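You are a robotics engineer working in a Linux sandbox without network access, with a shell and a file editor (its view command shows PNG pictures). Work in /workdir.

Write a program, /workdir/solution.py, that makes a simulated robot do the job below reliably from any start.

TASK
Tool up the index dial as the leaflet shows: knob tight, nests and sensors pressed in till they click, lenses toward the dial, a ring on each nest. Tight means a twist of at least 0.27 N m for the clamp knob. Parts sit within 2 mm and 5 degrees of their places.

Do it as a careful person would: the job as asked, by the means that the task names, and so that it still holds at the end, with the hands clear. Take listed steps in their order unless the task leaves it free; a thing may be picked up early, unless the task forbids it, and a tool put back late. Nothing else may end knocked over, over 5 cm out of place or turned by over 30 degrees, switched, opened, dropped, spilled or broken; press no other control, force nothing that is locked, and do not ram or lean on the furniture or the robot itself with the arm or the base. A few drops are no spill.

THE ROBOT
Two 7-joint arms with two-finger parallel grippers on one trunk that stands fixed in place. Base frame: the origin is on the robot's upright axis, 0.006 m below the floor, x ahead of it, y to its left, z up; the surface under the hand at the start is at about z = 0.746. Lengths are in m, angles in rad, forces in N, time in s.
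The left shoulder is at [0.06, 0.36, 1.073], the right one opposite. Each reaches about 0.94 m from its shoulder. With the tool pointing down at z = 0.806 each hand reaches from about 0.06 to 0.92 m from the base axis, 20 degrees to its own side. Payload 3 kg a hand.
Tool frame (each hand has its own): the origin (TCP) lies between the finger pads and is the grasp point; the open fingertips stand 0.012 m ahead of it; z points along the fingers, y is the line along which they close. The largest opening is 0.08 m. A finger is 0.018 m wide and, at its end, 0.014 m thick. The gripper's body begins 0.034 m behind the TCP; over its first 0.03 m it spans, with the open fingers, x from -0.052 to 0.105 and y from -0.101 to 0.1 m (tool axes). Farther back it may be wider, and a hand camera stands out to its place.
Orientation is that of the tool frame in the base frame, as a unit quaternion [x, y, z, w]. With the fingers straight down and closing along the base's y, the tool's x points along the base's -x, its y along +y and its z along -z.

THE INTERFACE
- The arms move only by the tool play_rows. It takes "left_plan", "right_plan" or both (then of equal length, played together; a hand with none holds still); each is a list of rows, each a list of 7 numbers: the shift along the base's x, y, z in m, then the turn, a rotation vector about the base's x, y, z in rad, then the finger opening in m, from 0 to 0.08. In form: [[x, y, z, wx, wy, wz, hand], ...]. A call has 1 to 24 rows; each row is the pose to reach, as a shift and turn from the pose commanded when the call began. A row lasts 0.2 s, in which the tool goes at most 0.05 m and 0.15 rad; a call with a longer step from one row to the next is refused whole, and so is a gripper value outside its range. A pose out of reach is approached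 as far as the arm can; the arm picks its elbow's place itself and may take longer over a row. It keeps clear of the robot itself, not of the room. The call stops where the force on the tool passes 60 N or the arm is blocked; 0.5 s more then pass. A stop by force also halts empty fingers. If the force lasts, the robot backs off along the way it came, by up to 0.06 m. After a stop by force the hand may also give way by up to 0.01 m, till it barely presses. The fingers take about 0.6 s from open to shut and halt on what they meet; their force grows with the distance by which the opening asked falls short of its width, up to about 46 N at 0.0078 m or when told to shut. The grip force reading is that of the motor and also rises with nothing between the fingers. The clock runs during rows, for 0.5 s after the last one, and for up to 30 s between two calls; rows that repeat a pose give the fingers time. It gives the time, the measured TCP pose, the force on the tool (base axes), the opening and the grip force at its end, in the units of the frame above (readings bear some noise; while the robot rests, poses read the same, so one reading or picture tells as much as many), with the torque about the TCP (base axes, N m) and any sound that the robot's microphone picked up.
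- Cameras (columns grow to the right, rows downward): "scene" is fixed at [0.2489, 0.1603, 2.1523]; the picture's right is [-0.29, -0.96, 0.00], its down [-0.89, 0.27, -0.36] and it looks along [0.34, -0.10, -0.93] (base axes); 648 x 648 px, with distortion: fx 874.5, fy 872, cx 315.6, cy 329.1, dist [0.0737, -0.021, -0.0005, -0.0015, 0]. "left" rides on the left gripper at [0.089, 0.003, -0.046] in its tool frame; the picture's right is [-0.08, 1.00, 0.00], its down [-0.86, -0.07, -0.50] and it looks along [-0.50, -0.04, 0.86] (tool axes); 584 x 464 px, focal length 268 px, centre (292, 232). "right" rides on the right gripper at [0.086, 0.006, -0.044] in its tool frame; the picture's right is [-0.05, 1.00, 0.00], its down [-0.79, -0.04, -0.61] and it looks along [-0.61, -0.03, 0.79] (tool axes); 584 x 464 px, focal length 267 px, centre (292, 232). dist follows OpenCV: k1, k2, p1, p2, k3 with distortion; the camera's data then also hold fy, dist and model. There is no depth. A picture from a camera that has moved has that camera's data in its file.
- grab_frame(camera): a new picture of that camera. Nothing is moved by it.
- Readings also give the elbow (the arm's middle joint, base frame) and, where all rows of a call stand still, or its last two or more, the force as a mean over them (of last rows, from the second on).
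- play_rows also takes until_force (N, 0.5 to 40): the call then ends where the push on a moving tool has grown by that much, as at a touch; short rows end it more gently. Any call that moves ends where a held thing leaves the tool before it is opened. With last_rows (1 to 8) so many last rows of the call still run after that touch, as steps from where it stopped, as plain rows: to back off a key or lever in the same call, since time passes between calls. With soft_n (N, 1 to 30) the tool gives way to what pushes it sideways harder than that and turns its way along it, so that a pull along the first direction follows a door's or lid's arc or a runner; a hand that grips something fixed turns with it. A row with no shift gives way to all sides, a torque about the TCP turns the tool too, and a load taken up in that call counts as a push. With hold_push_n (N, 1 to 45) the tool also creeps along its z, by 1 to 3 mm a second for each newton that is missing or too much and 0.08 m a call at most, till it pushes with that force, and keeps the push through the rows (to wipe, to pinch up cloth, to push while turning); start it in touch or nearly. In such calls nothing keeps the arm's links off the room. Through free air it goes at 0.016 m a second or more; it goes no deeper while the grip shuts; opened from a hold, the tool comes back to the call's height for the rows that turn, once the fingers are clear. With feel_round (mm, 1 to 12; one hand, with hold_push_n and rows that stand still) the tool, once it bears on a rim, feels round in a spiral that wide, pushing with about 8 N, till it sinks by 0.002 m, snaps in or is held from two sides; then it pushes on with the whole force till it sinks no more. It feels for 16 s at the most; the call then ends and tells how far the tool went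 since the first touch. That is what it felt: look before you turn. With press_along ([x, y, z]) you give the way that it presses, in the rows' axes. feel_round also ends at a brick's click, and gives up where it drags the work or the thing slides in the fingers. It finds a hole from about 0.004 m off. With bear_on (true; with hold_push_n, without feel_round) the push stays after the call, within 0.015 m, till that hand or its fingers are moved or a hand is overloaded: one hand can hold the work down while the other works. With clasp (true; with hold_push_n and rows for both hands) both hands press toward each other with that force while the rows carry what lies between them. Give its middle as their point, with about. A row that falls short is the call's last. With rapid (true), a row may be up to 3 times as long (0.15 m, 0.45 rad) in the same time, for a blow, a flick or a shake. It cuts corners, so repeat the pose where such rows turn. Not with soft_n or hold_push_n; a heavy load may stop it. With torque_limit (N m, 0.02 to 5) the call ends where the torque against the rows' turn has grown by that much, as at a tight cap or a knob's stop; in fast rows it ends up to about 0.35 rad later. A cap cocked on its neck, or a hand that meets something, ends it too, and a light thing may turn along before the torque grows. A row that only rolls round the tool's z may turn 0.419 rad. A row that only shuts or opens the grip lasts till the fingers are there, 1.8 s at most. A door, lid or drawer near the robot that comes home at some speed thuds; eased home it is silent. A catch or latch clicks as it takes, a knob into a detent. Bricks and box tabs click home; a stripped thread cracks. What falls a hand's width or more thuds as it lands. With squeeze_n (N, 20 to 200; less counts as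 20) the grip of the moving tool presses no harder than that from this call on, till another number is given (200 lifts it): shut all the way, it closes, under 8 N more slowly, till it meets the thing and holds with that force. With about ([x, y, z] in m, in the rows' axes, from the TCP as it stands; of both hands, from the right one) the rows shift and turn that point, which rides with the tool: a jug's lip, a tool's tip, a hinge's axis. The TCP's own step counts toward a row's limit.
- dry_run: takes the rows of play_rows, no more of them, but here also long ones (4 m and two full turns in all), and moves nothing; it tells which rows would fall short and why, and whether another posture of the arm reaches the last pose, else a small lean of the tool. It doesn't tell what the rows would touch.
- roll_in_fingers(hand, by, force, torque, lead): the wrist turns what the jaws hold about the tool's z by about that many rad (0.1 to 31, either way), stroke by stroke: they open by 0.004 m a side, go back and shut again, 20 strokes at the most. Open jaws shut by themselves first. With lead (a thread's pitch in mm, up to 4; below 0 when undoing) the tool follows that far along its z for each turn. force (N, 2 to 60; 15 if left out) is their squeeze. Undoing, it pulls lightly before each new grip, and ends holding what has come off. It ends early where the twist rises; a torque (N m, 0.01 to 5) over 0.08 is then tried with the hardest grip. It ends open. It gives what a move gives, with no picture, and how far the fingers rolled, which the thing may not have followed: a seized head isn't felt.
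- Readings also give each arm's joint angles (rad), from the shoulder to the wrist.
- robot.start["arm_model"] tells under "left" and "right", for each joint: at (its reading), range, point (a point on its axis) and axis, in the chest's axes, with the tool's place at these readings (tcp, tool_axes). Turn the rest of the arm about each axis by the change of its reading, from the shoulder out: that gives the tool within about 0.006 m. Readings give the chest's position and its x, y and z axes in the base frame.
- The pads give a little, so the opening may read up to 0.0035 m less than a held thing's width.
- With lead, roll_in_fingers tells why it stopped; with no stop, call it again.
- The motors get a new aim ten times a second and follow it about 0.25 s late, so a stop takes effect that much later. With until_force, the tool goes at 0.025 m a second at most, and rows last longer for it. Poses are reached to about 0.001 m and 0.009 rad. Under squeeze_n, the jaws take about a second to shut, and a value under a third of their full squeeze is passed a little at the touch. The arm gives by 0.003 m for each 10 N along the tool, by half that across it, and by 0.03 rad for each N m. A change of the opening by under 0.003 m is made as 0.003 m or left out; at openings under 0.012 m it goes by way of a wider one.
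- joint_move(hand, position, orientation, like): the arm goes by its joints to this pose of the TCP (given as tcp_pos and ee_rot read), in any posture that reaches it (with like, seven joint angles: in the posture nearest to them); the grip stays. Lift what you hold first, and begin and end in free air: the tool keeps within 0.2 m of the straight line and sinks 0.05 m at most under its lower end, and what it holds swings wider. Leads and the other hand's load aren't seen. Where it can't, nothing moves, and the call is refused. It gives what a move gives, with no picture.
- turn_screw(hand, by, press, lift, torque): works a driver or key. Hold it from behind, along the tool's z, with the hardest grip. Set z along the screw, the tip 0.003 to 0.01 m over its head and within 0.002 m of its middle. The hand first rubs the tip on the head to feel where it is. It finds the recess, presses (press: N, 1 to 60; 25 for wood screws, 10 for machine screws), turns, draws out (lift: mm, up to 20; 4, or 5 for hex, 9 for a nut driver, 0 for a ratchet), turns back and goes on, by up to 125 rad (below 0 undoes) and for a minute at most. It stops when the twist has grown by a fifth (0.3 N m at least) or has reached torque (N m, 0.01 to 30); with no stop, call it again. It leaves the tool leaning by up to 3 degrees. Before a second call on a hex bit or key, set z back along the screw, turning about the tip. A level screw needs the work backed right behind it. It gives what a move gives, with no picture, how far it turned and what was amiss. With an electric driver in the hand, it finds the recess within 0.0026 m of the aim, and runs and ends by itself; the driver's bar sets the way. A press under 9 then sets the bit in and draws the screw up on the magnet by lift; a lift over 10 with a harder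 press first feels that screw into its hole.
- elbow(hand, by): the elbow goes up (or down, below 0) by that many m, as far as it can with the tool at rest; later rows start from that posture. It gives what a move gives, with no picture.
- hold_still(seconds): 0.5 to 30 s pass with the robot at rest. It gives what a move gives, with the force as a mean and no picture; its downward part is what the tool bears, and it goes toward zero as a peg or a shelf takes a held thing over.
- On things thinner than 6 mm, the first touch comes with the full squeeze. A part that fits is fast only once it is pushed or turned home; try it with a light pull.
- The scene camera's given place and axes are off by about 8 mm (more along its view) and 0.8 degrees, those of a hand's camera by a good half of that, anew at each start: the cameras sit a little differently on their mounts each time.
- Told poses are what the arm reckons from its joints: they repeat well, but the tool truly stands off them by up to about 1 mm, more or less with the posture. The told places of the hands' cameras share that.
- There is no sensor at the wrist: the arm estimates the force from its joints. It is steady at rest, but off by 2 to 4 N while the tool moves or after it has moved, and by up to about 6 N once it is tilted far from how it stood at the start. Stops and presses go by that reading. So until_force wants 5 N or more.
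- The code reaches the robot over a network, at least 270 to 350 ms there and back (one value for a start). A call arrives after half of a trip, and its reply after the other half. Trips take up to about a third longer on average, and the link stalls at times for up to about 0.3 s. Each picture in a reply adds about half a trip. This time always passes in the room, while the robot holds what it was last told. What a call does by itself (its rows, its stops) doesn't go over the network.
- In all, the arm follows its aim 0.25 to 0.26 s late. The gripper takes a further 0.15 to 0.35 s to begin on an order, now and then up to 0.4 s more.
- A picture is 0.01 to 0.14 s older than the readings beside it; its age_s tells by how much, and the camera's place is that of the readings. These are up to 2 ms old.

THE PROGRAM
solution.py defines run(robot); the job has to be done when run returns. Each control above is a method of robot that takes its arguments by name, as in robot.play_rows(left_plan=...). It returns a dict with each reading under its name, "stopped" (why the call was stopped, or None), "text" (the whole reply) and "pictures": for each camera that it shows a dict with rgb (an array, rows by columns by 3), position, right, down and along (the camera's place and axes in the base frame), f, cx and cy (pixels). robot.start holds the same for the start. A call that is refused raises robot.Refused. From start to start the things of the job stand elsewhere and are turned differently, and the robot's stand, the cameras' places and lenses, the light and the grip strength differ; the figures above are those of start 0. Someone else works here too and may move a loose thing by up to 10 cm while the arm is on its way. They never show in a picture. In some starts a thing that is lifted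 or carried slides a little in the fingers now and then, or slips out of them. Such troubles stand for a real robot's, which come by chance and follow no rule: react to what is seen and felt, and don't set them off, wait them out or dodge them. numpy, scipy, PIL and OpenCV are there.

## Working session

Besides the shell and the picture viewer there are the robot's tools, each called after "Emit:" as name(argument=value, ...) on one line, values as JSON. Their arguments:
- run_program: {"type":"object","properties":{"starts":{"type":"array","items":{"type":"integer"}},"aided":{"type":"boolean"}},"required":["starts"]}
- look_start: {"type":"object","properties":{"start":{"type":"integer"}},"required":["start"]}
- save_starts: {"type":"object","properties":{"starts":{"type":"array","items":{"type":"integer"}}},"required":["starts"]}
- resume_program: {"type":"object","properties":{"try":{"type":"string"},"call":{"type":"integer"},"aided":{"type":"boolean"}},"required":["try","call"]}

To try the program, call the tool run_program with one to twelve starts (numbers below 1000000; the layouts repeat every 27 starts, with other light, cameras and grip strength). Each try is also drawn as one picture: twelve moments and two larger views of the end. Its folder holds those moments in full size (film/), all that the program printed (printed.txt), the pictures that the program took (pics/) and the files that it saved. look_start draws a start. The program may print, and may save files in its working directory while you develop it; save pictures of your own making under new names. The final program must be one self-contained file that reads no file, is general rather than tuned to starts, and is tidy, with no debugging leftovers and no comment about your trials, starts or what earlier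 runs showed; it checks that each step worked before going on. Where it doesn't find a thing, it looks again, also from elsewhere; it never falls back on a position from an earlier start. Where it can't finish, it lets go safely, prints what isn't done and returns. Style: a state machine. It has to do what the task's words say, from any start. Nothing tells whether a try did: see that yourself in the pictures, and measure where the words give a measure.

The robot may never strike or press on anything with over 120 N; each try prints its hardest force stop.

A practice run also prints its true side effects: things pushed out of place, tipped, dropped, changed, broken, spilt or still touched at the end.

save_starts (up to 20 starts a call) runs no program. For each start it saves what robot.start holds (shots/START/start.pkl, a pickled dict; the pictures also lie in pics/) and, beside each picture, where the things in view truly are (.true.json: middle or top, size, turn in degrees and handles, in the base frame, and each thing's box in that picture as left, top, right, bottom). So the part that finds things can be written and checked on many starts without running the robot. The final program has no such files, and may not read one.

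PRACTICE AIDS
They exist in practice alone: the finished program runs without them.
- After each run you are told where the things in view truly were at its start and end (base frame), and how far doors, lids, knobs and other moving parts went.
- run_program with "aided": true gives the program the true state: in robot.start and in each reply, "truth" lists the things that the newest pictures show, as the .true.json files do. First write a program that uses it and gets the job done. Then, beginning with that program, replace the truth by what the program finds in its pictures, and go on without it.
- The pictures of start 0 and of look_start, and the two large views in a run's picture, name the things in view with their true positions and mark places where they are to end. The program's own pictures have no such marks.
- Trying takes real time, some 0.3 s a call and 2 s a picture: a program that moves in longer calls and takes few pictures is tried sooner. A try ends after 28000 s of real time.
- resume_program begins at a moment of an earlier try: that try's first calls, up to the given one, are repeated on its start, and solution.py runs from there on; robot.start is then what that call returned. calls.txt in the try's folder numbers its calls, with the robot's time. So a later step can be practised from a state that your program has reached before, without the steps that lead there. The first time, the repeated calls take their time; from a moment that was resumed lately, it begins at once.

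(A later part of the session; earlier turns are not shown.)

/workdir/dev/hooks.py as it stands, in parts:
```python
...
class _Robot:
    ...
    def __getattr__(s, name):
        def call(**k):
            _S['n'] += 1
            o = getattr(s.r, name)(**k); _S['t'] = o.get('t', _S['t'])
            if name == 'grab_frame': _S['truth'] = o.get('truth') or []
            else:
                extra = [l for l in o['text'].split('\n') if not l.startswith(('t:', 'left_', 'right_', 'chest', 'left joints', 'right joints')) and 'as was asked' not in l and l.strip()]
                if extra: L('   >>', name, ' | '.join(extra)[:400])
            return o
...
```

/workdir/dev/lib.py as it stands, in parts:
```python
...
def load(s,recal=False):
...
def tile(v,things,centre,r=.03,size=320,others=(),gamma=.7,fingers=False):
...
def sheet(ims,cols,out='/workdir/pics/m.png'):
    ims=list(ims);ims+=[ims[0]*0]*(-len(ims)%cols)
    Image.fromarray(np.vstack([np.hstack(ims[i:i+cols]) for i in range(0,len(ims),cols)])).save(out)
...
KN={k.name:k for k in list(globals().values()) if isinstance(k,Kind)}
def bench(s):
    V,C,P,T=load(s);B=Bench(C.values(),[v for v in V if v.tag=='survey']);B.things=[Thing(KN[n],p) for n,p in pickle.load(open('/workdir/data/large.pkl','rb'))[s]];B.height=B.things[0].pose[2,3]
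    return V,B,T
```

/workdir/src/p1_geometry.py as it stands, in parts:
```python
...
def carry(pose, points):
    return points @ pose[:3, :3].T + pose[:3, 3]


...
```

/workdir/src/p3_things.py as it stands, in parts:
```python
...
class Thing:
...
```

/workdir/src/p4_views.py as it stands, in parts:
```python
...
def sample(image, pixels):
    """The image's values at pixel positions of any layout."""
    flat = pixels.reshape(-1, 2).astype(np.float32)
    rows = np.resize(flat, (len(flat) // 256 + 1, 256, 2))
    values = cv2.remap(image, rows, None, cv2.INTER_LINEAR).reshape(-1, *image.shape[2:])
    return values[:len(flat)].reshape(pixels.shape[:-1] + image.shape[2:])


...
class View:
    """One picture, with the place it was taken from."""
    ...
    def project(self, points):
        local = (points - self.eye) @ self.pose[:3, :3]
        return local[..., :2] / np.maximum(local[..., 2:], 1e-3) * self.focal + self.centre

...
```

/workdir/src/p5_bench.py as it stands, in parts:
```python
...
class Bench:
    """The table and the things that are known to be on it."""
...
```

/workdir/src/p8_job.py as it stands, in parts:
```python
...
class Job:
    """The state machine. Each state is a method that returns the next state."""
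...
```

Emit:
run_program(starts=[74,80,58,79], aided=true)

```text
start 74: the program ran to its end; ended at 836 s after 315 calls; force stops 0; side effects: none; picture: runs/011_start74/film.png
truly, at the start (base frame, m): dial plate middle [0.535, 0.13, 0.753], turned -105.0 degrees; pull dowel middle [0.456, 0.27, 0.759], turned -168.0 degrees; pull dowel middle [0.375, 0.028, 0.759], turned 10.0 degrees; thick washer middle [0.324, -0.022, 0.744], turned 105.0 degrees; sample ring middle [0.555, -0.239, 0.759], turned -136.0 degrees; sample ring middle [0.615, -0.234, 0.759], turned -86.0 degrees; sample ring middle [0.56, -0.297, 0.759], turned -45.0 degrees; sample ring middle [0.62, -0.292, 0.759], turned 86.0 degrees; sample ring middle [0.564, -0.355, 0.759], turned -159.0 degrees; sample ring middle [0.624, -0.35, 0.759], turned 75.0 degrees; ring sensor middle [0.381, 0.346, 0.748], turned 71.0 degrees; ring sensor middle [0.38, 0.262, 0.748], turned 14.0 degrees; clamp knob middle [0.526, 0.371, 0.754], turned 74.0 degrees; ring nest middle [0.33, -0.074, 0.757], turned -1.0 degrees; ring nest middle [0.406, -0.454, 0.757], turned -99.0 degrees; ring nest middle [0.642, -0.474, 0.757], turned -110.0 degrees
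truly, at the end (base frame, m): dial plate middle [0.467, -0.08, 0.817], turned -85.0 degrees; pull dowel middle [0.507, -0.076, 0.813], turned 118.0 degrees; pull dowel middle [0.427, -0.083, 0.813], turned -59.0 degrees; thick washer middle [0.467, -0.079, 0.834], turned 41.0 degrees; sample ring middle [0.555, -0.239, 0.759], turned -136.0 degrees; sample ring middle [0.615, -0.234, 0.759], turned -86.0 degrees; sample ring middle [0.56, -0.297, 0.759], turned -45.0 degrees; sample ring middle [0.62, -0.292, 0.759], turned 86.0 degrees; sample ring middle [0.564, -0.355, 0.759], turned -159.0 degrees; sample ring middle [0.624, -0.35, 0.759], turned 75.0 degrees; ring sensor middle [0.582, -0.032, 0.82], turned -86.0 degrees; ring sensor middle [0.485, 0.151, 0.748], turned 1.0 degrees; clamp knob middle [0.468, -0.08, 0.853], turned -18.0 degrees; ring nest middle [0.33, -0.074, 0.757], turned -1.0 degrees; ring nest middle [0.406, -0.454, 0.757], turned -99.0 degrees; ring nest middle [0.642, -0.474, 0.757], turned -110.0 degrees
Trouble in "hand_over": the left arm stopped short: None
Trouble in "look_at_load": the left arm stopped short: None
Trouble in "look_at_load": the left arm stopped short: None
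Trouble in "look_at_load": the left arm stopped short: None
Trouble in "look_at_load": the left arm stopped short: None
Trouble in "look_at_load": the left arm stopped short: None
Trouble in "look_at_load": the left arm stopped short: None
Trouble in "look_at_load": the left arm stopped short: None
Trouble in "look_at_load": the left arm stopped short: None
Trouble in "look_at_load": the left arm stopped short: None
Not fitted: 1 x sensor, 6 x nest, 6 x ring

start 80: the program ran to its end; ended at 545 s after 210 calls; force stops 1, the hardest at 60 N; side effects: none; picture: runs/011_start80/film.png
truly, at the start (base frame, m): dial plate middle [0.595, 0.158, 0.744], turned -63.0 degrees; pull dowel middle [0.424, 0.032, 0.749], turned -80.0 degrees; pull dowel middle [0.444, 0.315, 0.749], turned -31.0 degrees; thick washer middle [0.531, 0.334, 0.735], turned -153.0 degrees; sample ring middle [0.577, -0.184, 0.75], turned -86.0 degrees; sample ring middle [0.637, -0.18, 0.75], turned 117.0 degrees; sample ring middle [0.581, -0.242, 0.75], turned 135.0 degrees; sample ring middle [0.641, -0.238, 0.75], turned -139.0 degrees; sample ring middle [0.585, -0.3, 0.75], turned -86.0 degrees; sample ring middle [0.645, -0.296, 0.75], turned 21.0 degrees; ring sensor middle [0.384, 0.302, 0.738], turned -101.0 degrees; ring sensor middle [0.566, 0.346, 0.738], turned 32.0 degrees; clamp knob middle [0.69, 0.334, 0.745], turned -73.0 degrees; ring nest middle [0.729, -0.092, 0.748], turned -83.0 degrees; ring nest middle [0.377, -0.279, 0.748], turned 101.0 degrees; ring nest middle [0.542, -0.418, 0.748], turned -172.0 degrees
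truly, at the end (base frame, m): dial plate middle [0.535, -0.042, 0.808], turned -89.0 degrees; pull dowel middle [0.576, -0.041, 0.804], turned 178.0 degrees; pull dowel middle [0.444, 0.315, 0.749], turned -31.0 degrees; thick washer middle [0.531, 0.334, 0.735], turned -153.0 degrees; sample ring middle [0.577, -0.184, 0.75], turned -86.0 degrees; sample ring middle [0.637, -0.18, 0.75], turned 117.0 degrees; sample ring middle [0.581, -0.242, 0.75], turned 135.0 degrees; sample ring middle [0.641, -0.238, 0.75], turned -139.0 degrees; sample ring middle [0.585, -0.3, 0.75], turned -86.0 degrees; sample ring middle [0.645, -0.296, 0.75], turned 21.0 degrees; ring sensor middle [0.384, 0.302, 0.738], turned -101.0 degrees; ring sensor middle [0.566, 0.346, 0.738], turned 32.0 degrees; clamp knob middle [0.69, 0.334, 0.745], turned -73.0 degrees; ring nest middle [0.729, -0.092, 0.748], turned -83.0 degrees; ring nest middle [0.377, -0.279, 0.748], turned 101.0 degrees; ring nest middle [0.542, -0.418, 0.748], turned -172.0 degrees
Trouble in "press": the right arm stopped short: stopped in row 12 (right hand): the force on the tool passed its limit at 60 N (the readings are from after the stop); the commanded pose is now the measured one
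Trouble in "pick": the dowel is not where it was
Trouble in "study": the dowel is not where it was
Trouble in "study": the dowel is not where it was
Trouble in "study": the left arm stopped short: None
Trouble in "search": the left arm stopped short: None
Trouble in "search": the left arm stopped short: None
Trouble in "search": the left arm stopped short: None
Trouble in "search": the left arm stopped short: None
Trouble in "search": the left arm stopped short: None
Not fitted: 2 x dowel, 1 x washer, 1 x knob, 2 x sensor, 6 x nest, 6 x ring

start 58: the program ran to its end; ended at 1511 s after 680 calls; force stops 0; side effects: none; picture: runs/011_start58/film.png
truly, at the start (base frame, m): dial plate middle [0.642, 0.25, 0.745], turned -4.0 degrees; pull dowel middle [0.51, 0.353, 0.751], turned 52.0 degrees; pull dowel middle [0.44, 0.06, 0.751], turned 80.0 degrees; thick washer middle [0.607, 0.549, 0.737], turned 84.0 degrees; sample ring middle [0.612, -0.101, 0.752], turned -75.0 degrees; sample ring middle [0.67, -0.086, 0.752], turned -75.0 degrees; sample ring middle [0.626, -0.157, 0.752], turned -103.0 degrees; sample ring middle [0.684, -0.142, 0.752], turned -145.0 degrees; sample ring middle [0.641, -0.213, 0.752], turned 115.0 degrees; sample ring middle [0.699, -0.198, 0.752], turned 80.0 degrees; ring sensor middle [0.52, 0.501, 0.74], turned -170.0 degrees; ring sensor middle [0.427, 0.215, 0.74], turned 52.0 degrees; clamp knob middle [0.644, 0.416, 0.747], turned -24.0 degrees; ring nest middle [0.506, 0.209, 0.75], turned -29.0 degrees; ring nest middle [0.433, -0.017, 0.75], turned -106.0 degrees; ring nest middle [0.659, -0.288, 0.75], turned 113.0 degrees
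truly, at the end (base frame, m): dial plate middle [0.559, 0.077, 0.809], turned -92.0 degrees; pull dowel middle [0.599, 0.076, 0.805], turned 45.0 degrees; pull dowel middle [0.519, 0.078, 0.805], turned -70.0 degrees; thick washer middle [0.56, 0.076, 0.827], turned 53.0 degrees; sample ring middle [0.562, 0.149, 0.825], turned -38.0 degrees; sample ring middle [0.623, 0.111, 0.825], turned -160.0 degrees; sample ring middle [0.498, 0.115, 0.825], turned -67.0 degrees; sample ring middle [0.496, 0.043, 0.825], turned -152.0 degrees; sample ring middle [0.557, 0.005, 0.825], turned 138.0 degrees; sample ring middle [0.621, 0.039, 0.825], turned 131.0 degrees; ring sensor middle [0.678, 0.112, 0.812], turned -91.0 degrees; ring sensor middle [0.676, 0.036, 0.812], turned -91.0 degrees; clamp knob middle [0.559, 0.075, 0.846], turned -112.0 degrees; ring nest middle [0.623, 0.111, 0.814], turned -51.0 degrees; ring nest middle [0.561, 0.149, 0.814], turned -48.0 degrees; ring nest middle [0.496, 0.043, 0.814], turned 138.0 degrees
Trouble in "pick": the left hand did not get hold of the sensor
The index dial is tooled up.

start 79: the program ran to its end; ended at 1314 s after 536 calls; force stops 1, the hardest at 60 N; side effects: none; picture: runs/011_start79/film.png
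truly, at the start (base frame, m): dial plate middle [0.56, 0.215, 0.756], turned -73.0 degrees; pull dowel middle [0.344, 0.353, 0.762], turned -16.0 degrees; pull dowel middle [0.453, 0.386, 0.762], turned -154.0 degrees; thick washer middle [0.653, 0.435, 0.747], turned 66.0 degrees; sample ring middle [0.521, -0.155, 0.762], turned -112.0 degrees; sample ring middle [0.579, -0.139, 0.762], turned -173.0 degrees; sample ring middle [0.536, -0.211, 0.762], turned -74.0 degrees; sample ring middle [0.594, -0.194, 0.762], turned -153.0 degrees; sample ring middle [0.552, -0.266, 0.762], turned -74.0 degrees; sample ring middle [0.61, -0.25, 0.762], turned 32.0 degrees; ring sensor middle [0.582, 0.056, 0.761], turned -161.0 degrees; ring sensor middle [0.394, 0.393, 0.751], turned 39.0 degrees; clamp knob middle [0.581, 0.405, 0.757], turned -179.0 degrees; ring nest middle [0.366, 0.086, 0.76], turned -6.0 degrees; ring nest middle [0.783, -0.155, 0.76], turned -155.0 degrees; ring nest middle [0.324, -0.119, 0.76], turned -37.0 degrees
truly, at the end (base frame, m): dial plate middle [0.488, 0.005, 0.82], turned -91.0 degrees; pull dowel middle [0.449, 0.007, 0.823], turned 41.0 degrees; pull dowel middle [0.528, 0.004, 0.816], turned 30.0 degrees; thick washer middle [0.489, 0.005, 0.837], turned 48.0 degrees; sample ring middle [0.579, -0.139, 0.762], turned -173.0 degrees; sample ring middle [0.536, -0.211, 0.762], turned -74.0 degrees; sample ring middle [0.594, -0.194, 0.762], turned -153.0 degrees; sample ring middle [0.552, -0.266, 0.762], turned -74.0 degrees; sample ring middle [0.61, -0.25, 0.762], turned 32.0 degrees; ring sensor middle [0.607, 0.039, 0.823], turned -92.0 degrees; ring sensor middle [0.605, -0.037, 0.823], turned -92.0 degrees; clamp knob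 middle [0.488, 0.006, 0.856], turned 95.0 degrees; ring nest middle [0.49, 0.077, 0.825], turned -35.0 degrees; ring nest middle [0.425, -0.029, 0.825], turned -147.0 degrees; ring nest middle [0.427, 0.043, 0.825], turned -21.0 degrees; ring nest middle [0.552, 0.039, 0.825], turned 107.0 degrees
Trouble in "insert": the left arm stopped short: stopped in row 1 (left hand): the force on the tool passed its limit at 60 N (the readings are from after the stop); the commanded pose is now the measured one
Trouble in "pick": the right hand did not get hold of the nest
Trouble in "study": row 1 steps farther than a row can; nothing moved
Trouble in "search": the left arm stopped short: None
Trouble in "search": the left arm stopped short: None
Trouble in "search": the left arm stopped short: None
Trouble in "search": the left arm stopped short: None
Trouble in "search": the left arm stopped short: None
Trouble in "search": the left arm stopped short: None
Trouble in "search": the left arm stopped short: None
Trouble in "search": the left arm stopped short: None
Not fitted: 1 x nest, 6 x ring
```

```bash
cd /workdir; head -120 runs/011_start80/log.txt | cut -c1-230
```

```text
[0 0s] == survey  cpu 1
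[36 88s]    stock 24 z 0.7305
[36 88s] == choose  cpu 31
[36 88s]    dial plate at [594.1 157.8 743.6] tilt 0: left insert w44 c0.1 tcp [ 0.  0. 23.] lean 0,0 open 64 to [534.9 -42.7 794.5]
[36 88s] == pick dial plate cpu 46
[40 130s]    confirm_part dial plate v[16] share 0.68 col 0.95 moved [ 0.1  0.1 -0.4] [-0.2 -0.2  0.1] est-true [-0.8 -0.1 -0.8] tilt 0.3/0
[42 136s]    feel_to False  lag [-0.7  0.4 -0.3] F [ 0.1  0.5 -0.2] gap 64.0
[43 138s]    grip   lag [-1.   0.9 -0.6] F [-0.6  0.7  0.1] gap 43.7
[44 140s] == insert dial plate cpu 46
[46 144s]    refit_load dial plate v[17] share 0.61 col 0.91 moved [-0.7  0.1  0.4] [0.1 0.2 0.1] est-true [-0.4 -0.4  0.1] tilt 0.1/0
[46 144s]    load best 0.73 off plan [1.5 0.2] est-true [-0.4 -0.4  0.1] tilt 0.1/0
[46 144s]    base_shift indexer v[17] share 0.34 col 0.00 moved [-0.  -0.3  0. ] [-0.   0.  -0.1] 
[48 150s]    feel_to True rel [-0.1 -0.2 -0.1] lag [-0.  0. -0.] F [ 0.8 -0.1 -8. ] gap 43.7
[50 153s]    push_down  rel [-0.1 -0.5 -0.3] lag [-0.4 -0.3  5.7] F [-1.8  0.8  6.4] gap 43.7
[51 154s]    ease_off  rel [-0.6  0.  -0.6] lag [-0.5  0.5 -0.3] F [ 1.  -0.7 -5.8] gap 43.7
[53 157s] == check dial plate cpu 46
[59 170s]    base_shift indexer v[18, 19, 20] share 0.61 col 0.00 moved [-0.1 -0.6  0.2] [-0.  0. -0.] 
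[59 170s]    is_seated dial plate v[18, 19, 20] share 0.63 col 0.97 moved [ 0.1  0.5 -0.6] [ 0.   0.  -0.1] est-true [-1.  -0.8 -0.8] tilt 0.0/0
[59 170s]    check dial plate v[18, 19, 20] share 0.63 col 0.97 moved [ 0.7 -0.   0.3] [-0.1 -0.1 -0.1] est-true [-1.  -0.7 -0.8] tilt 0.0/0
[59 170s] == choose  cpu 47
[59 170s]    dowel at [423.4  31.6 749.8] tilt 0: right insert w14 c0.5 tcp [ 0.8  0.  37.9] lean 15,15 open 34 to [574.9 -41.7 784.5]
[59 170s] == study dowel cpu 48
[66 188s] == choose dowel cpu 48
[66 188s]    dowel at [423.4  31.3 749.5] tilt 0: right insert w14 c0.5 tcp [-0.7  0.4 37.9] lean 15,15 open 34 to [574.9 -41.7 784.5]
[66 188s] == pick dowel cpu 49
[71 203s]    confirm_part dowel v[24] share 0.69 col 0.97 moved [ 0.3  0.2 -0. ] [ 0.  -0.   0.1] est-true [-0.3 -0.5  0.5] tilt 0.0/0
[73 209s]    feel_to False  lag [ 0.1  0.3 -0.2] F [-1.   0.3 -0.4] gap 33.6
[74 210s]    grip   lag [0.3 0.3 0. ] F [-0.9  0.3 -0.3] gap 12.6
[75 212s] == insert dowel cpu 49
[78 219s]    refit_load dowel v[25] share 0.57 col 0.97 moved [ 0.3 -0.2  0.1] [-0.   0.1  0. ] est-true [-0.   0.5 -0.3] tilt 0.1/0
[78 219s]    load best 0.68 off plan [0.2 0.2] est-true [-0.   0.5 -0.3] tilt 0.1/0
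[78 219s]    base_shift dial plate v[25] share 0.68 col 0.89 moved [ 0.3  0.2 -0.4] [ 0.  -0.   0.1] est-true [-0.8 -0.5 -0.9] tilt 0.0/0
[80 222s]    feel_to True rel [ 0.9  0.5 13. ] lag [ 0.8  0.3 -0. ] F [0.7 0.  0.5] gap 12.6
[92 236s]    push_down  rel [ 1.   0.6 -0.2] lag [ 4.3  2.7 20.9] F [-4.6 -2.4 44.1] gap 12.6
[93 237s]    ease_off  rel [ 0.9  0.6 -0.1] lag [0.2 0.  0.1] F [0.8 0.2 0.8] gap 12.6
[95 240s] == press dowel cpu 50
[98 246s]    >> play_rows stops so far: 1, the hardest at 60 N | stopped in row 12 (right hand): the force on the tool passed its limit at 60 N (the readings are from after the stop); the commanded pose is now the measured one
[98 246s] !! TROUBLE Trouble('the right arm stopped short: stopped in row 12 (right hand): the force on the tool passed its limit at 60 N (the readings are from after the stop); the commanded pose is now the measured one')
[98 246s] == recover dowel cpu 50
[99 248s]    >> hold_still stops so far: 1, the hardest at 60 N
[100 250s]    >> hold_still stops so far: 1, the hardest at 60 N
[101 251s]    >> play_rows stops so far: 1, the hardest at 60 N
[101 251s] == search dowel cpu 50
[102 252s]    >> play_rows stops so far: 1, the hardest at 60 N
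[103 254s]    >> play_rows stops so far: 1, the hardest at 60 N
[104 257s]    >> play_rows stops so far: 1, the hardest at 60 N
[106 262s]    >> play_rows stops so far: 1, the hardest at 60 N
[108 268s]    >> play_rows stops so far: 1, the hardest at 60 N
[109 271s]    >> play_rows stops so far: 1, the hardest at 60 N
[110 276s]    >> play_rows stops so far: 1, the hardest at 60 N
[112 282s]    >> play_rows stops so far: 1, the hardest at 60 N
[113 288s]    >> play_rows stops so far: 1, the hardest at 60 N
[114 288s]    stock 24 z 0.7305
[114 288s] == choose  cpu 52
[114 288s]    dowel at [443.2 314.7 750. ] tilt 0: left insert w14 c1.0 tcp [ 4.5  0.  42.8] lean 30,30 open 34 to [574.9 -41.7 784.5]
[114 288s] == study dowel cpu 61
[115 306s]    >> play_rows stops so far: 1, the hardest at 60 N
[116 309s]    >> play_rows stops so far: 1, the hardest at 60 N
[118 315s]    >> play_rows stops so far: 1, the hardest at 60 N
[120 320s]    >> play_rows stops so far: 1, the hardest at 60 N
[121 321s]    >> play_rows stops so far: 1, the hardest at 60 N
[122 327s]    >> play_rows stops so far: 1, the hardest at 60 N
[123 329s]    >> play_rows stops so far: 1, the hardest at 60 N
[124 329s] == choose dowel cpu 62
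[124 329s]    dowel at [443.6 314.5 749.7] tilt 0: left insert w14 c1.0 tcp [-3.9 -2.3 42.8] lean 30,30 open 34 to [574.9 -41.7 784.5]
[124 329s] == pick dowel cpu 72
[125 346s]    >> play_rows stops so far: 1, the hardest at 60 N
[126 348s]    >> play_rows stops so far: 1, the hardest at 60 N
[127 349s]    >> play_rows stops so far: 1, the hardest at 60 N
[128 354s]    >> play_rows stops so far: 1, the hardest at 60 N
[129 354s]    confirm_part dowel v[33] share 0.34 col 0.19 moved [0.1 0.1 0. ] [-0.  0.  0.] est-true [-0.3 -0.4  0.7] tilt 0.0/0
[129 354s] !! TROUBLE Trouble('the dowel is not where it was')
[129 354s] == recover dowel cpu 72
[130 356s]    >> hold_still stops so far: 1, the hardest at 60 N
[131 358s]    >> hold_still stops so far: 1, the hardest at 60 N
[131 358s] == search dowel cpu 72
[132 360s]    >> play_rows stops so far: 1, the hardest at 60 N
[133 365s]    >> play_rows stops so far: 1, the hardest at 60 N
[134 366s]    >> play_rows stops so far: 1, the hardest at 60 N
[136 370s]    >> play_rows stops so far: 1, the hardest at 60 N
[137 375s]    >> play_rows stops so far: 1, the hardest at 60 N
[138 376s]    >> play_rows stops so far: 1, the hardest at 60 N
[140 383s]    >> play_rows stops so far: 1, the hardest at 60 N
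[142 388s]    >> play_rows stops so far: 1, the hardest at 60 N
[143 388s]    stock 24 z 0.7305
[143 388s] == choose  cpu 74
[143 388s]    dowel at [582.6 -59.3 800.3] tilt 0: left insert w14 c0.5 tcp [ 0.  0. 38.] lean 0,0 open 34 to [574.9 -41.7 784.5]
[143 388s] == study dowel cpu 75
[144 393s]    >> play_rows stops so far: 1, the hardest at 60 N
[146 398s]    >> play_rows stops so far: 1, the hardest at 60 N
[148 404s]    >> play_rows stops so far: 1, the hardest at 60 N
[149 408s]    >> play_rows stops so far: 1, the hardest at 60 N
[150 408s] !! TROUBLE Trouble('the dowel is not where it was')
[150 408s] == recover dowel cpu 75
[151 410s]    >> hold_still stops so far: 1, the hardest at 60 N
[152 412s]    >> hold_still stops so far: 1, the hardest at 60 N
[152 412s] == search dowel cpu 75
[153 416s]    >> play_rows stops so far: 1, the hardest at 60 N
[155 422s]    >> play_rows stops so far: 1, the hardest at 60 N
[157 427s]    >> play_rows stops so far: 1, the hardest at 60 N
[158 431s]    >> play_rows stops so far: 1, the hardest at 60 N
[160 436s]    >> play_rows stops so far: 1, the hardest at 60 N
[161 442s]    >> play_rows stops so far: 1, the hardest at 60 N
[162 442s]    stock 24 z 0.7305
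[162 442s] == choose  cpu 77
[162 442s]    dowel at [446.8 303.7 759.2] tilt 47: left insert w14 c0.5 tcp [ 0.7 -0.2 37.9] lean 33,15 open 34 to [574.9 -41.7 784.5]
[162 442s] == study dowel cpu 81
[163 451s]    >> play_rows stops so far: 1, the hardest at 60 N
[165 456s]    >> play_rows stops so far: 1, the hardest at 60 N
[167 462s]    >> play_rows stops so far: 1, the hardest at 60 N
[168 463s]    >> play_rows stops so far: 1, the hardest at 60 N
[169 468s]    >> play_rows stops so far: 1, the hardest at 60 N
[170 470s]    >> play_rows stops so far: 1, the hardest at 60 N
[171 470s] !! TROUBLE Trouble('the dowel is not where it was')
[171 470s] == recover dowel cpu 81
[172 472s]    >> hold_still stops so far: 1, the hardest at 60 N
[173 474s]    >> hold_still stops so far: 1, the hardest at 60 N
[173 474s] == search dowel cpu 81
[174 478s]    >> play_rows stops so far: 1, the hardest at 60 N
[176 484s]    >> play_rows stops so far: 1, the hardest at 60 N
```

```bash
cd /workdir; sed -n '94,101p' runs/011_start80/calls.txt | cut -c1-300; sed -i "s/'right joints'))/'right joints', 'stops so far'))/" dev/hooks.py
cat >> dev/lib.py <<'E'
import types
class Run:
    def __init__(s,tag):
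        s.dir=sorted(glob.glob(f'/workdir/runs/*{tag}'))[-1];s.D=D=pickle.load(open(s.dir+'/dump.pkl','rb'))
        s.robot=types.SimpleNamespace(start=D['start'],Refused=KeyError);s.job=J=Job(s.robot);s.C={}
        for a,c in zip(J.arms,D['cams']): vars(a.camera).update(c);s.C[a.name]=a.camera
        J.bench=B=Bench.__new__(Bench);B.height,B.bare,B.inland=D['bench']
    def view(s,i):
        n,name,jpg,told,f,c,gap,truth=s.D['views'][i]
        v=View(s.C[name],dict(rgb=cv2.imdecode(jpg,1),position=told[:3,3],right=told[:3,0],down=told[:3,1],along=told[:3,2],f=f,cx=c[0]+.5,cy=c[1]+.5),gap);v.call=n;v.arm=name;v.truth=truth;return v
    def views(s,a,b): return [s.view(i) for i,v in enumerate(s.D['views']) if a<=v[0]<=b]
    def at(s,call):
        n,name,things,part,seats,arms,failed=[q for q in s.D['snaps'] if q[0]<=call][-1];J=s.job;T=J.bench.things=[Thing(KN[k],p) for k,p in things]
        J.part=None if part is None else T[part];J.indexer.part=T[0];J.failed=failed
        for q,i in zip(J.seats,seats): q.part=None if i is None else T[i]
        for a,(p,g,l) in zip(J.arms,arms): a.pose=a.aim=p;a.gap=g;a.load_pose=l;a.load=None if l is None else J.part
        return J
E
cd dev; cat > v.py <<'E'
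"""v.py tag call0 call1 [radius] [cols]: tiles round the current part for the views between these calls"""
from lib import *
R=Run(sys.argv[1]);a,b=int(sys.argv[2]),int(sys.argv[3]);r=float(sys.argv[4]) if len(sys.argv)>4 else .05;ims=[]
for v in R.views(a,b):
    J=R.at(v.call if len(sys.argv)<=6 else int(sys.argv[6]));t=J.part or R.at(a).part
    im=tile(v,[t],t.middle,r,300);cv2.putText(im,f'{v.call}{v.arm[0]}',(3,15),0,.5,(255,255,0),1);ims.append(im)
sheet(ims,min(len(ims),int(sys.argv[5]) if len(sys.argv)>5 else 5))
E
python v.py start80 115 143 .05 4 125; python -c "
from lib import *
R=Run('start80');print([(c.gain,c.table_blue) for c in R.C.values()])
for v in R.views(0,143): print(v.call,v.arm,v.rgb.mean().round(),sample(v.smooth,v.project(carry(v.tool,np.array([[.009,v.hand.corners[-1,1]*0+.0445,.003]])))))"
```

```text
94 238.3 s play_rows
95 239.8 s play_rows
96 241.3 s play_rows
97 243.0 s play_rows
98 246.1 s play_rows
99 248.0 s hold_still
100 249.9 s hold_still
101 250.9 s play_rows
[(array([0.01, 0.01, 0.01], dtype=float32), np.float32(0.44012725)), (array([0.01, 0.01, 0.01], dtype=float32), np.float32(0.47584796))]
3 left 104.0 [[60.44 59.43 55.45]]
5 left 115.0 [[49.39 50.39 48.4 ]]
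7 left 76.0 [[54.5  53.49 49.51]]
9 left 109.0 [[44.93 42.96 41.96]]
11 left 75.0 [[52.86 50.86 49.86]]
13 left 88.0 [[54.39 51.22 50.22]]
16 right 117.0 [[65.67 67.88 65.97]]
18 right 123.0 [[53.05 55.05 55.05]]
20 right 93.0 [[51.67 53.67 53.67]]
22 right 120.0 [[46.75 48.73 48.73]]
24 right 93.0 [[52.99 54.36 54.3 ]]
26 right 92.0 [[43.52 42.22 40.99]]
28 right 110.0 [[49.3  51.28 51.28]]
30 right 105.0 [[45.09 46.18 44.18]]
33 right 108.0 [[50.3  54.68 54.14]]
36 right 102.0 [[33.2  35.33 35.29]]
40 left 87.0 [[169.27 171.77 166.82]]
46 left 94.0 [[79.43 77.36 69.56]]
54 left 88.0 [[62.91 81.09 89.13]]
56 left 91.0 [[60.89 59.87 55.88]]
59 left 107.0 [[58.99 77.83 88.76]]
61 left 79.0 [[99.33 98.22 93.64]]
63 left 99.0 [[107.79 109.01 104.49]]
66 left 75.0 [[159.47 158.95 148.35]]
71 right 102.0 [[63.25 69.17 64.17]]
78 right 100.0 [[ 68.15  97.03 120.42]]
105 right 108.0 [[45.99 48.65 48.43]]
107 right 103.0 [[45.05 46.14 44.14]]
111 left 103.0 [[49.14 49.13 49.13]]
114 right 115.0 [[37.42 39.4  39.4 ]]
117 left 73.0 [[46.75 44.75 43.93]]
119 left 79.0 [[20.12 24.09 25.09]]
124 right 98.0 [[36.69 38.69 39.69]]
129 left 82.0 [[65.38 84.73 97.04]]
135 left 93.0 [[47.27 45.29 44.91]]
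139 right 105.0 [[47.15 49.15 49.15]]
141 right 109.0 [[28.58 30.58 30.58]]
143 right 99.0 [[38.64 40.64 41.02]]
```

View /workdir/pics/m.png

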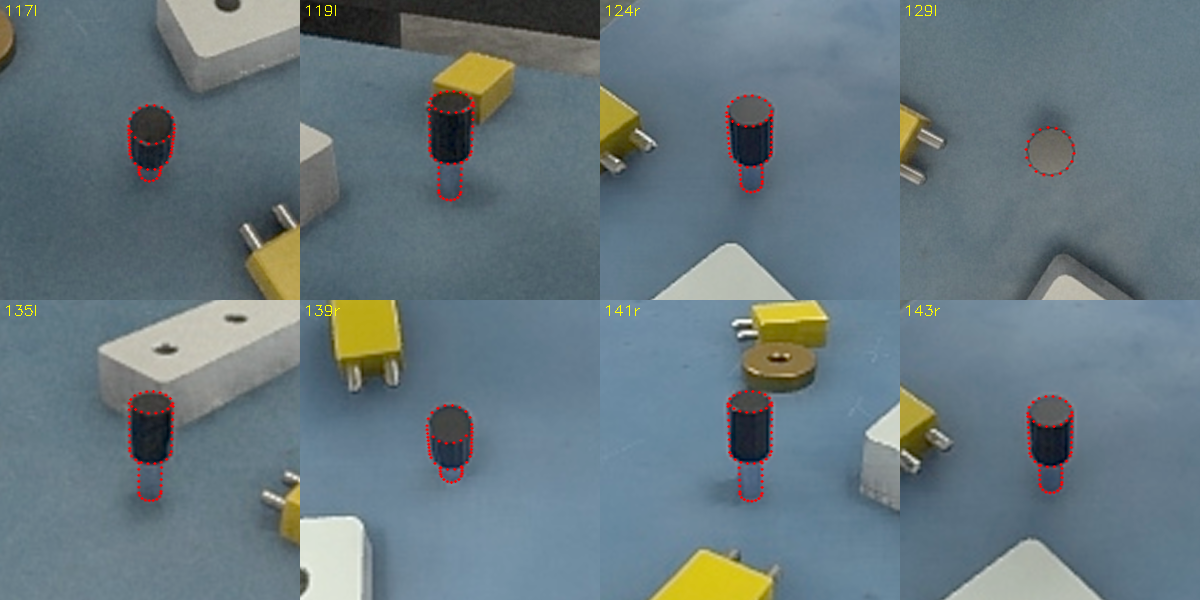

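```bash
cd /workdir && wc -l src/*.py && cat dev/build.sh && cat dev/hooks.py
```

```text
   92 src/p1_geometry.py
  122 src/p2_shapes.py
  191 src/p3_things.py
  262 src/p4_views.py
  284 src/p5_bench.py
  191 src/p6_arm.py
  421 src/p7_planning.py
  465 src/p8_job.py
 2028 total
#!/bin/sh
# build.sh [dev]  -> solution.py (with practice hooks if 'dev')
cd /workdir; cat src/p*.py > solution.py
[ "$1" = dev ] && cat dev/hooks.py >> solution.py
python -c "import ast;ast.parse(open('/workdir/solution.py').read())" && wc -l solution.py


# ======== practice hooks (not part of the solution) ========
import pickle, time, traceback, sys
np.set_printoptions(precision=1, suppress=True, linewidth=200)
cv2.setNumThreads(1)
_LOG = open('log.txt', 'w'); _S = dict(t=0, n=0, truth=[], job=None, pics=0); _SNAP = []; _VIEWS = []
def L(*a): print(f"[{_S['n']} {_S['t']:.0f}s]", *a, file=_LOG, flush=True)
class _Robot:
    def __init__(s, r): s.r = r; s.start = r.start; s.Refused = r.Refused
    def __getattr__(s, name):
        def call(**k):
            _S['n'] += 1
            o = getattr(s.r, name)(**k); _S['t'] = o.get('t', _S['t'])
            if name == 'grab_frame': _S['truth'] = o.get('truth') or []
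            else:
                extra = [l for l in o['text'].split('\n') if not l.startswith(('t:', 'left_', 'right_', 'chest', 'left joints', 'right joints', 'stops so far')) and 'as was asked' not in l and l.strip()]
                if extra: L('   >>', name, ' | '.join(extra)[:400])
            return o
        return call
def _err(t):
    names = {'dial plate': 'dial plate', 'dowel': 'pull dowel', 'washer': 'thick washer', 'ring': 'sample ring', 'sensor': 'ring sensor', 'knob': 'clamp knob', 'nest': 'ring nest'}
    c = [a for a in _S['truth'] if a['name'] == names.get(t.kind.name) and norm(t.middle - a['centre']) < .02]
    return f"est-true {(t.middle - c[0]['centre']) * 1000} tilt {tilt_of(t.pose) / DEG:.1f}/{c[0]['tilt']}" if c else ''
def _wrap(owner, name, after):
    f = getattr(owner, name) if not isinstance(owner, dict) else owner[name]
    @functools.wraps(f)
    def g(*a, **k):
        r = f(*a, **k); after(r, *a, **k); return r
    if isinstance(owner, dict): owner[name] = g
    else: setattr(owner, name, g)
def _lean(p): return round(180 - tilt_of(p) / DEG)
def _state(name):
    f = getattr(Job, name)
    @functools.wraps(f)
    def g(s):
        L('==', name, s.part.kind.name if s.part else '', f'cpu {time.process_time():.0f}')
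        if s.bench: _SNAP.append((_S['n'], name, [(t.kind.name, t.pose) for t in s.bench.things], s.bench.things.index(s.part) if s.part in s.bench.things else None, [s.bench.things.index(q.part) if q.part else None for q in s.seats], [(a.pose, a.gap, a.load_pose if a.load else None) for a in s.arms], list(s.failed)))
        try: r = f(s)
        except Exception as e: L('!! TROUBLE', repr(e)); raise
        w = s.way
        if name == 'choose' and w and s.seat:
            L(f"   {s.part.kind.name} at {s.part.middle * 1000} tilt {tilt_of(s.part.pose) / DEG:.0f}: {w.arm.name} {w.step} w{w.grip.width * 1000:.0f} c{w.grip.cost:.1f} tcp {w.grip.pose[:3, 3] * 1000} lean {_lean(w.pick.pose) if w.pick else '-'},{_lean(w.end.pose)} open {w.pick.opening * 1000 if w.pick else 0:.0f} to {w.goal[:3, 3] * 1000}")
        if name in ('survey', 'search'): L('   stock', len(s.bench.things), 'z', round(s.bench.height, 4))
        return r
    setattr(Job, name, g)
for _n in 'survey search choose study pick put_down hand_over look_at_load insert tighten press check inspect recover finish drag'.split():
    if hasattr(Job, _n): _state(_n)
def _arm(tag):
    def after(r, a, *x, **k):
        j = _S['job']; h = ''
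        if j.seat and j.indexer.part and j.part and norm((j.seat.pose - a.pose)[:2, 3]) < .04:
            h = f"rel {((a.load.pose if a.load else a.pose) - j.seat.pose)[:3, 3] * 1000}"
        L(f"   {tag} {r if r is not None else ''} {h} lag {(a.pose - a.aim)[:3, 3] * 1000} F {a.force} gap {a.gap * 1000:.1f}")
    return after
for _n in 'feel_to feel_round push_down grip screw_on ease_off'.split(): _wrap(Arm, _n, _arm(_n))
def _look(v, a):
    v.n = len(_VIEWS); _VIEWS.append((_S['n'], a.name, cv2.imencode('.jpg', v.rgb, [1, 97])[1], v.told, v.focal, v.centre, a.gap, _S['truth']))
_wrap(Arm, 'look', _look)
_fit = fit_pose
def fit_pose(thing, views, *a, **k):
    p = thing.pose; r = _fit(thing, views, *a, **k); fr = sys._getframe(1)
    if fr.f_code.co_name.startswith('<'): fr = fr.f_back
    who = fr.f_code.co_name
    if who in ('confirm_part', 'base_shift', 'is_seated', 'check', 'line_up') or (who == 'refit_load' and thing is _S['job'].part):
        L(f"   {who} {thing.kind.name} v{[getattr(v, 'n', -1) for v in views]} share {r:.2f} col {colour_match(thing, views, a[0])[0][0]:.2f} moved {(thing.middle - thing.at(p).middle) * 1000} {turn_between(p, thing.pose) / DEG} {_err(thing)}")
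    return r
_wrap(Job, 'refit_load', lambda r, s, arm, views: L(f"   load best {r:.2f} off plan {np.array(offset(arm.load, arm.pose @ inv((s.way.grip if arm is s.way.arm else s.way.next_grip).pose)))} {_err(arm.load)}"))
def run(robot):
    job = _S['job'] = Job(_Robot(robot))
    try: job.run()
    except Exception: L('!! CRASH', traceback.format_exc()); print(traceback.format_exc()[-600:])
    L('end', f'cpu {time.process_time():.0f}')
    b = job.bench
    pickle.dump(dict(start={k: v for k, v in robot.start.items() if k not in ('left', 'right', 'scene')}, snaps=_SNAP, views=_VIEWS, cams=[vars(a.camera) for a in job.arms], bench=b and (b.height, b.bare, b.inland)), open('dump.pkl', 'wb'))
```

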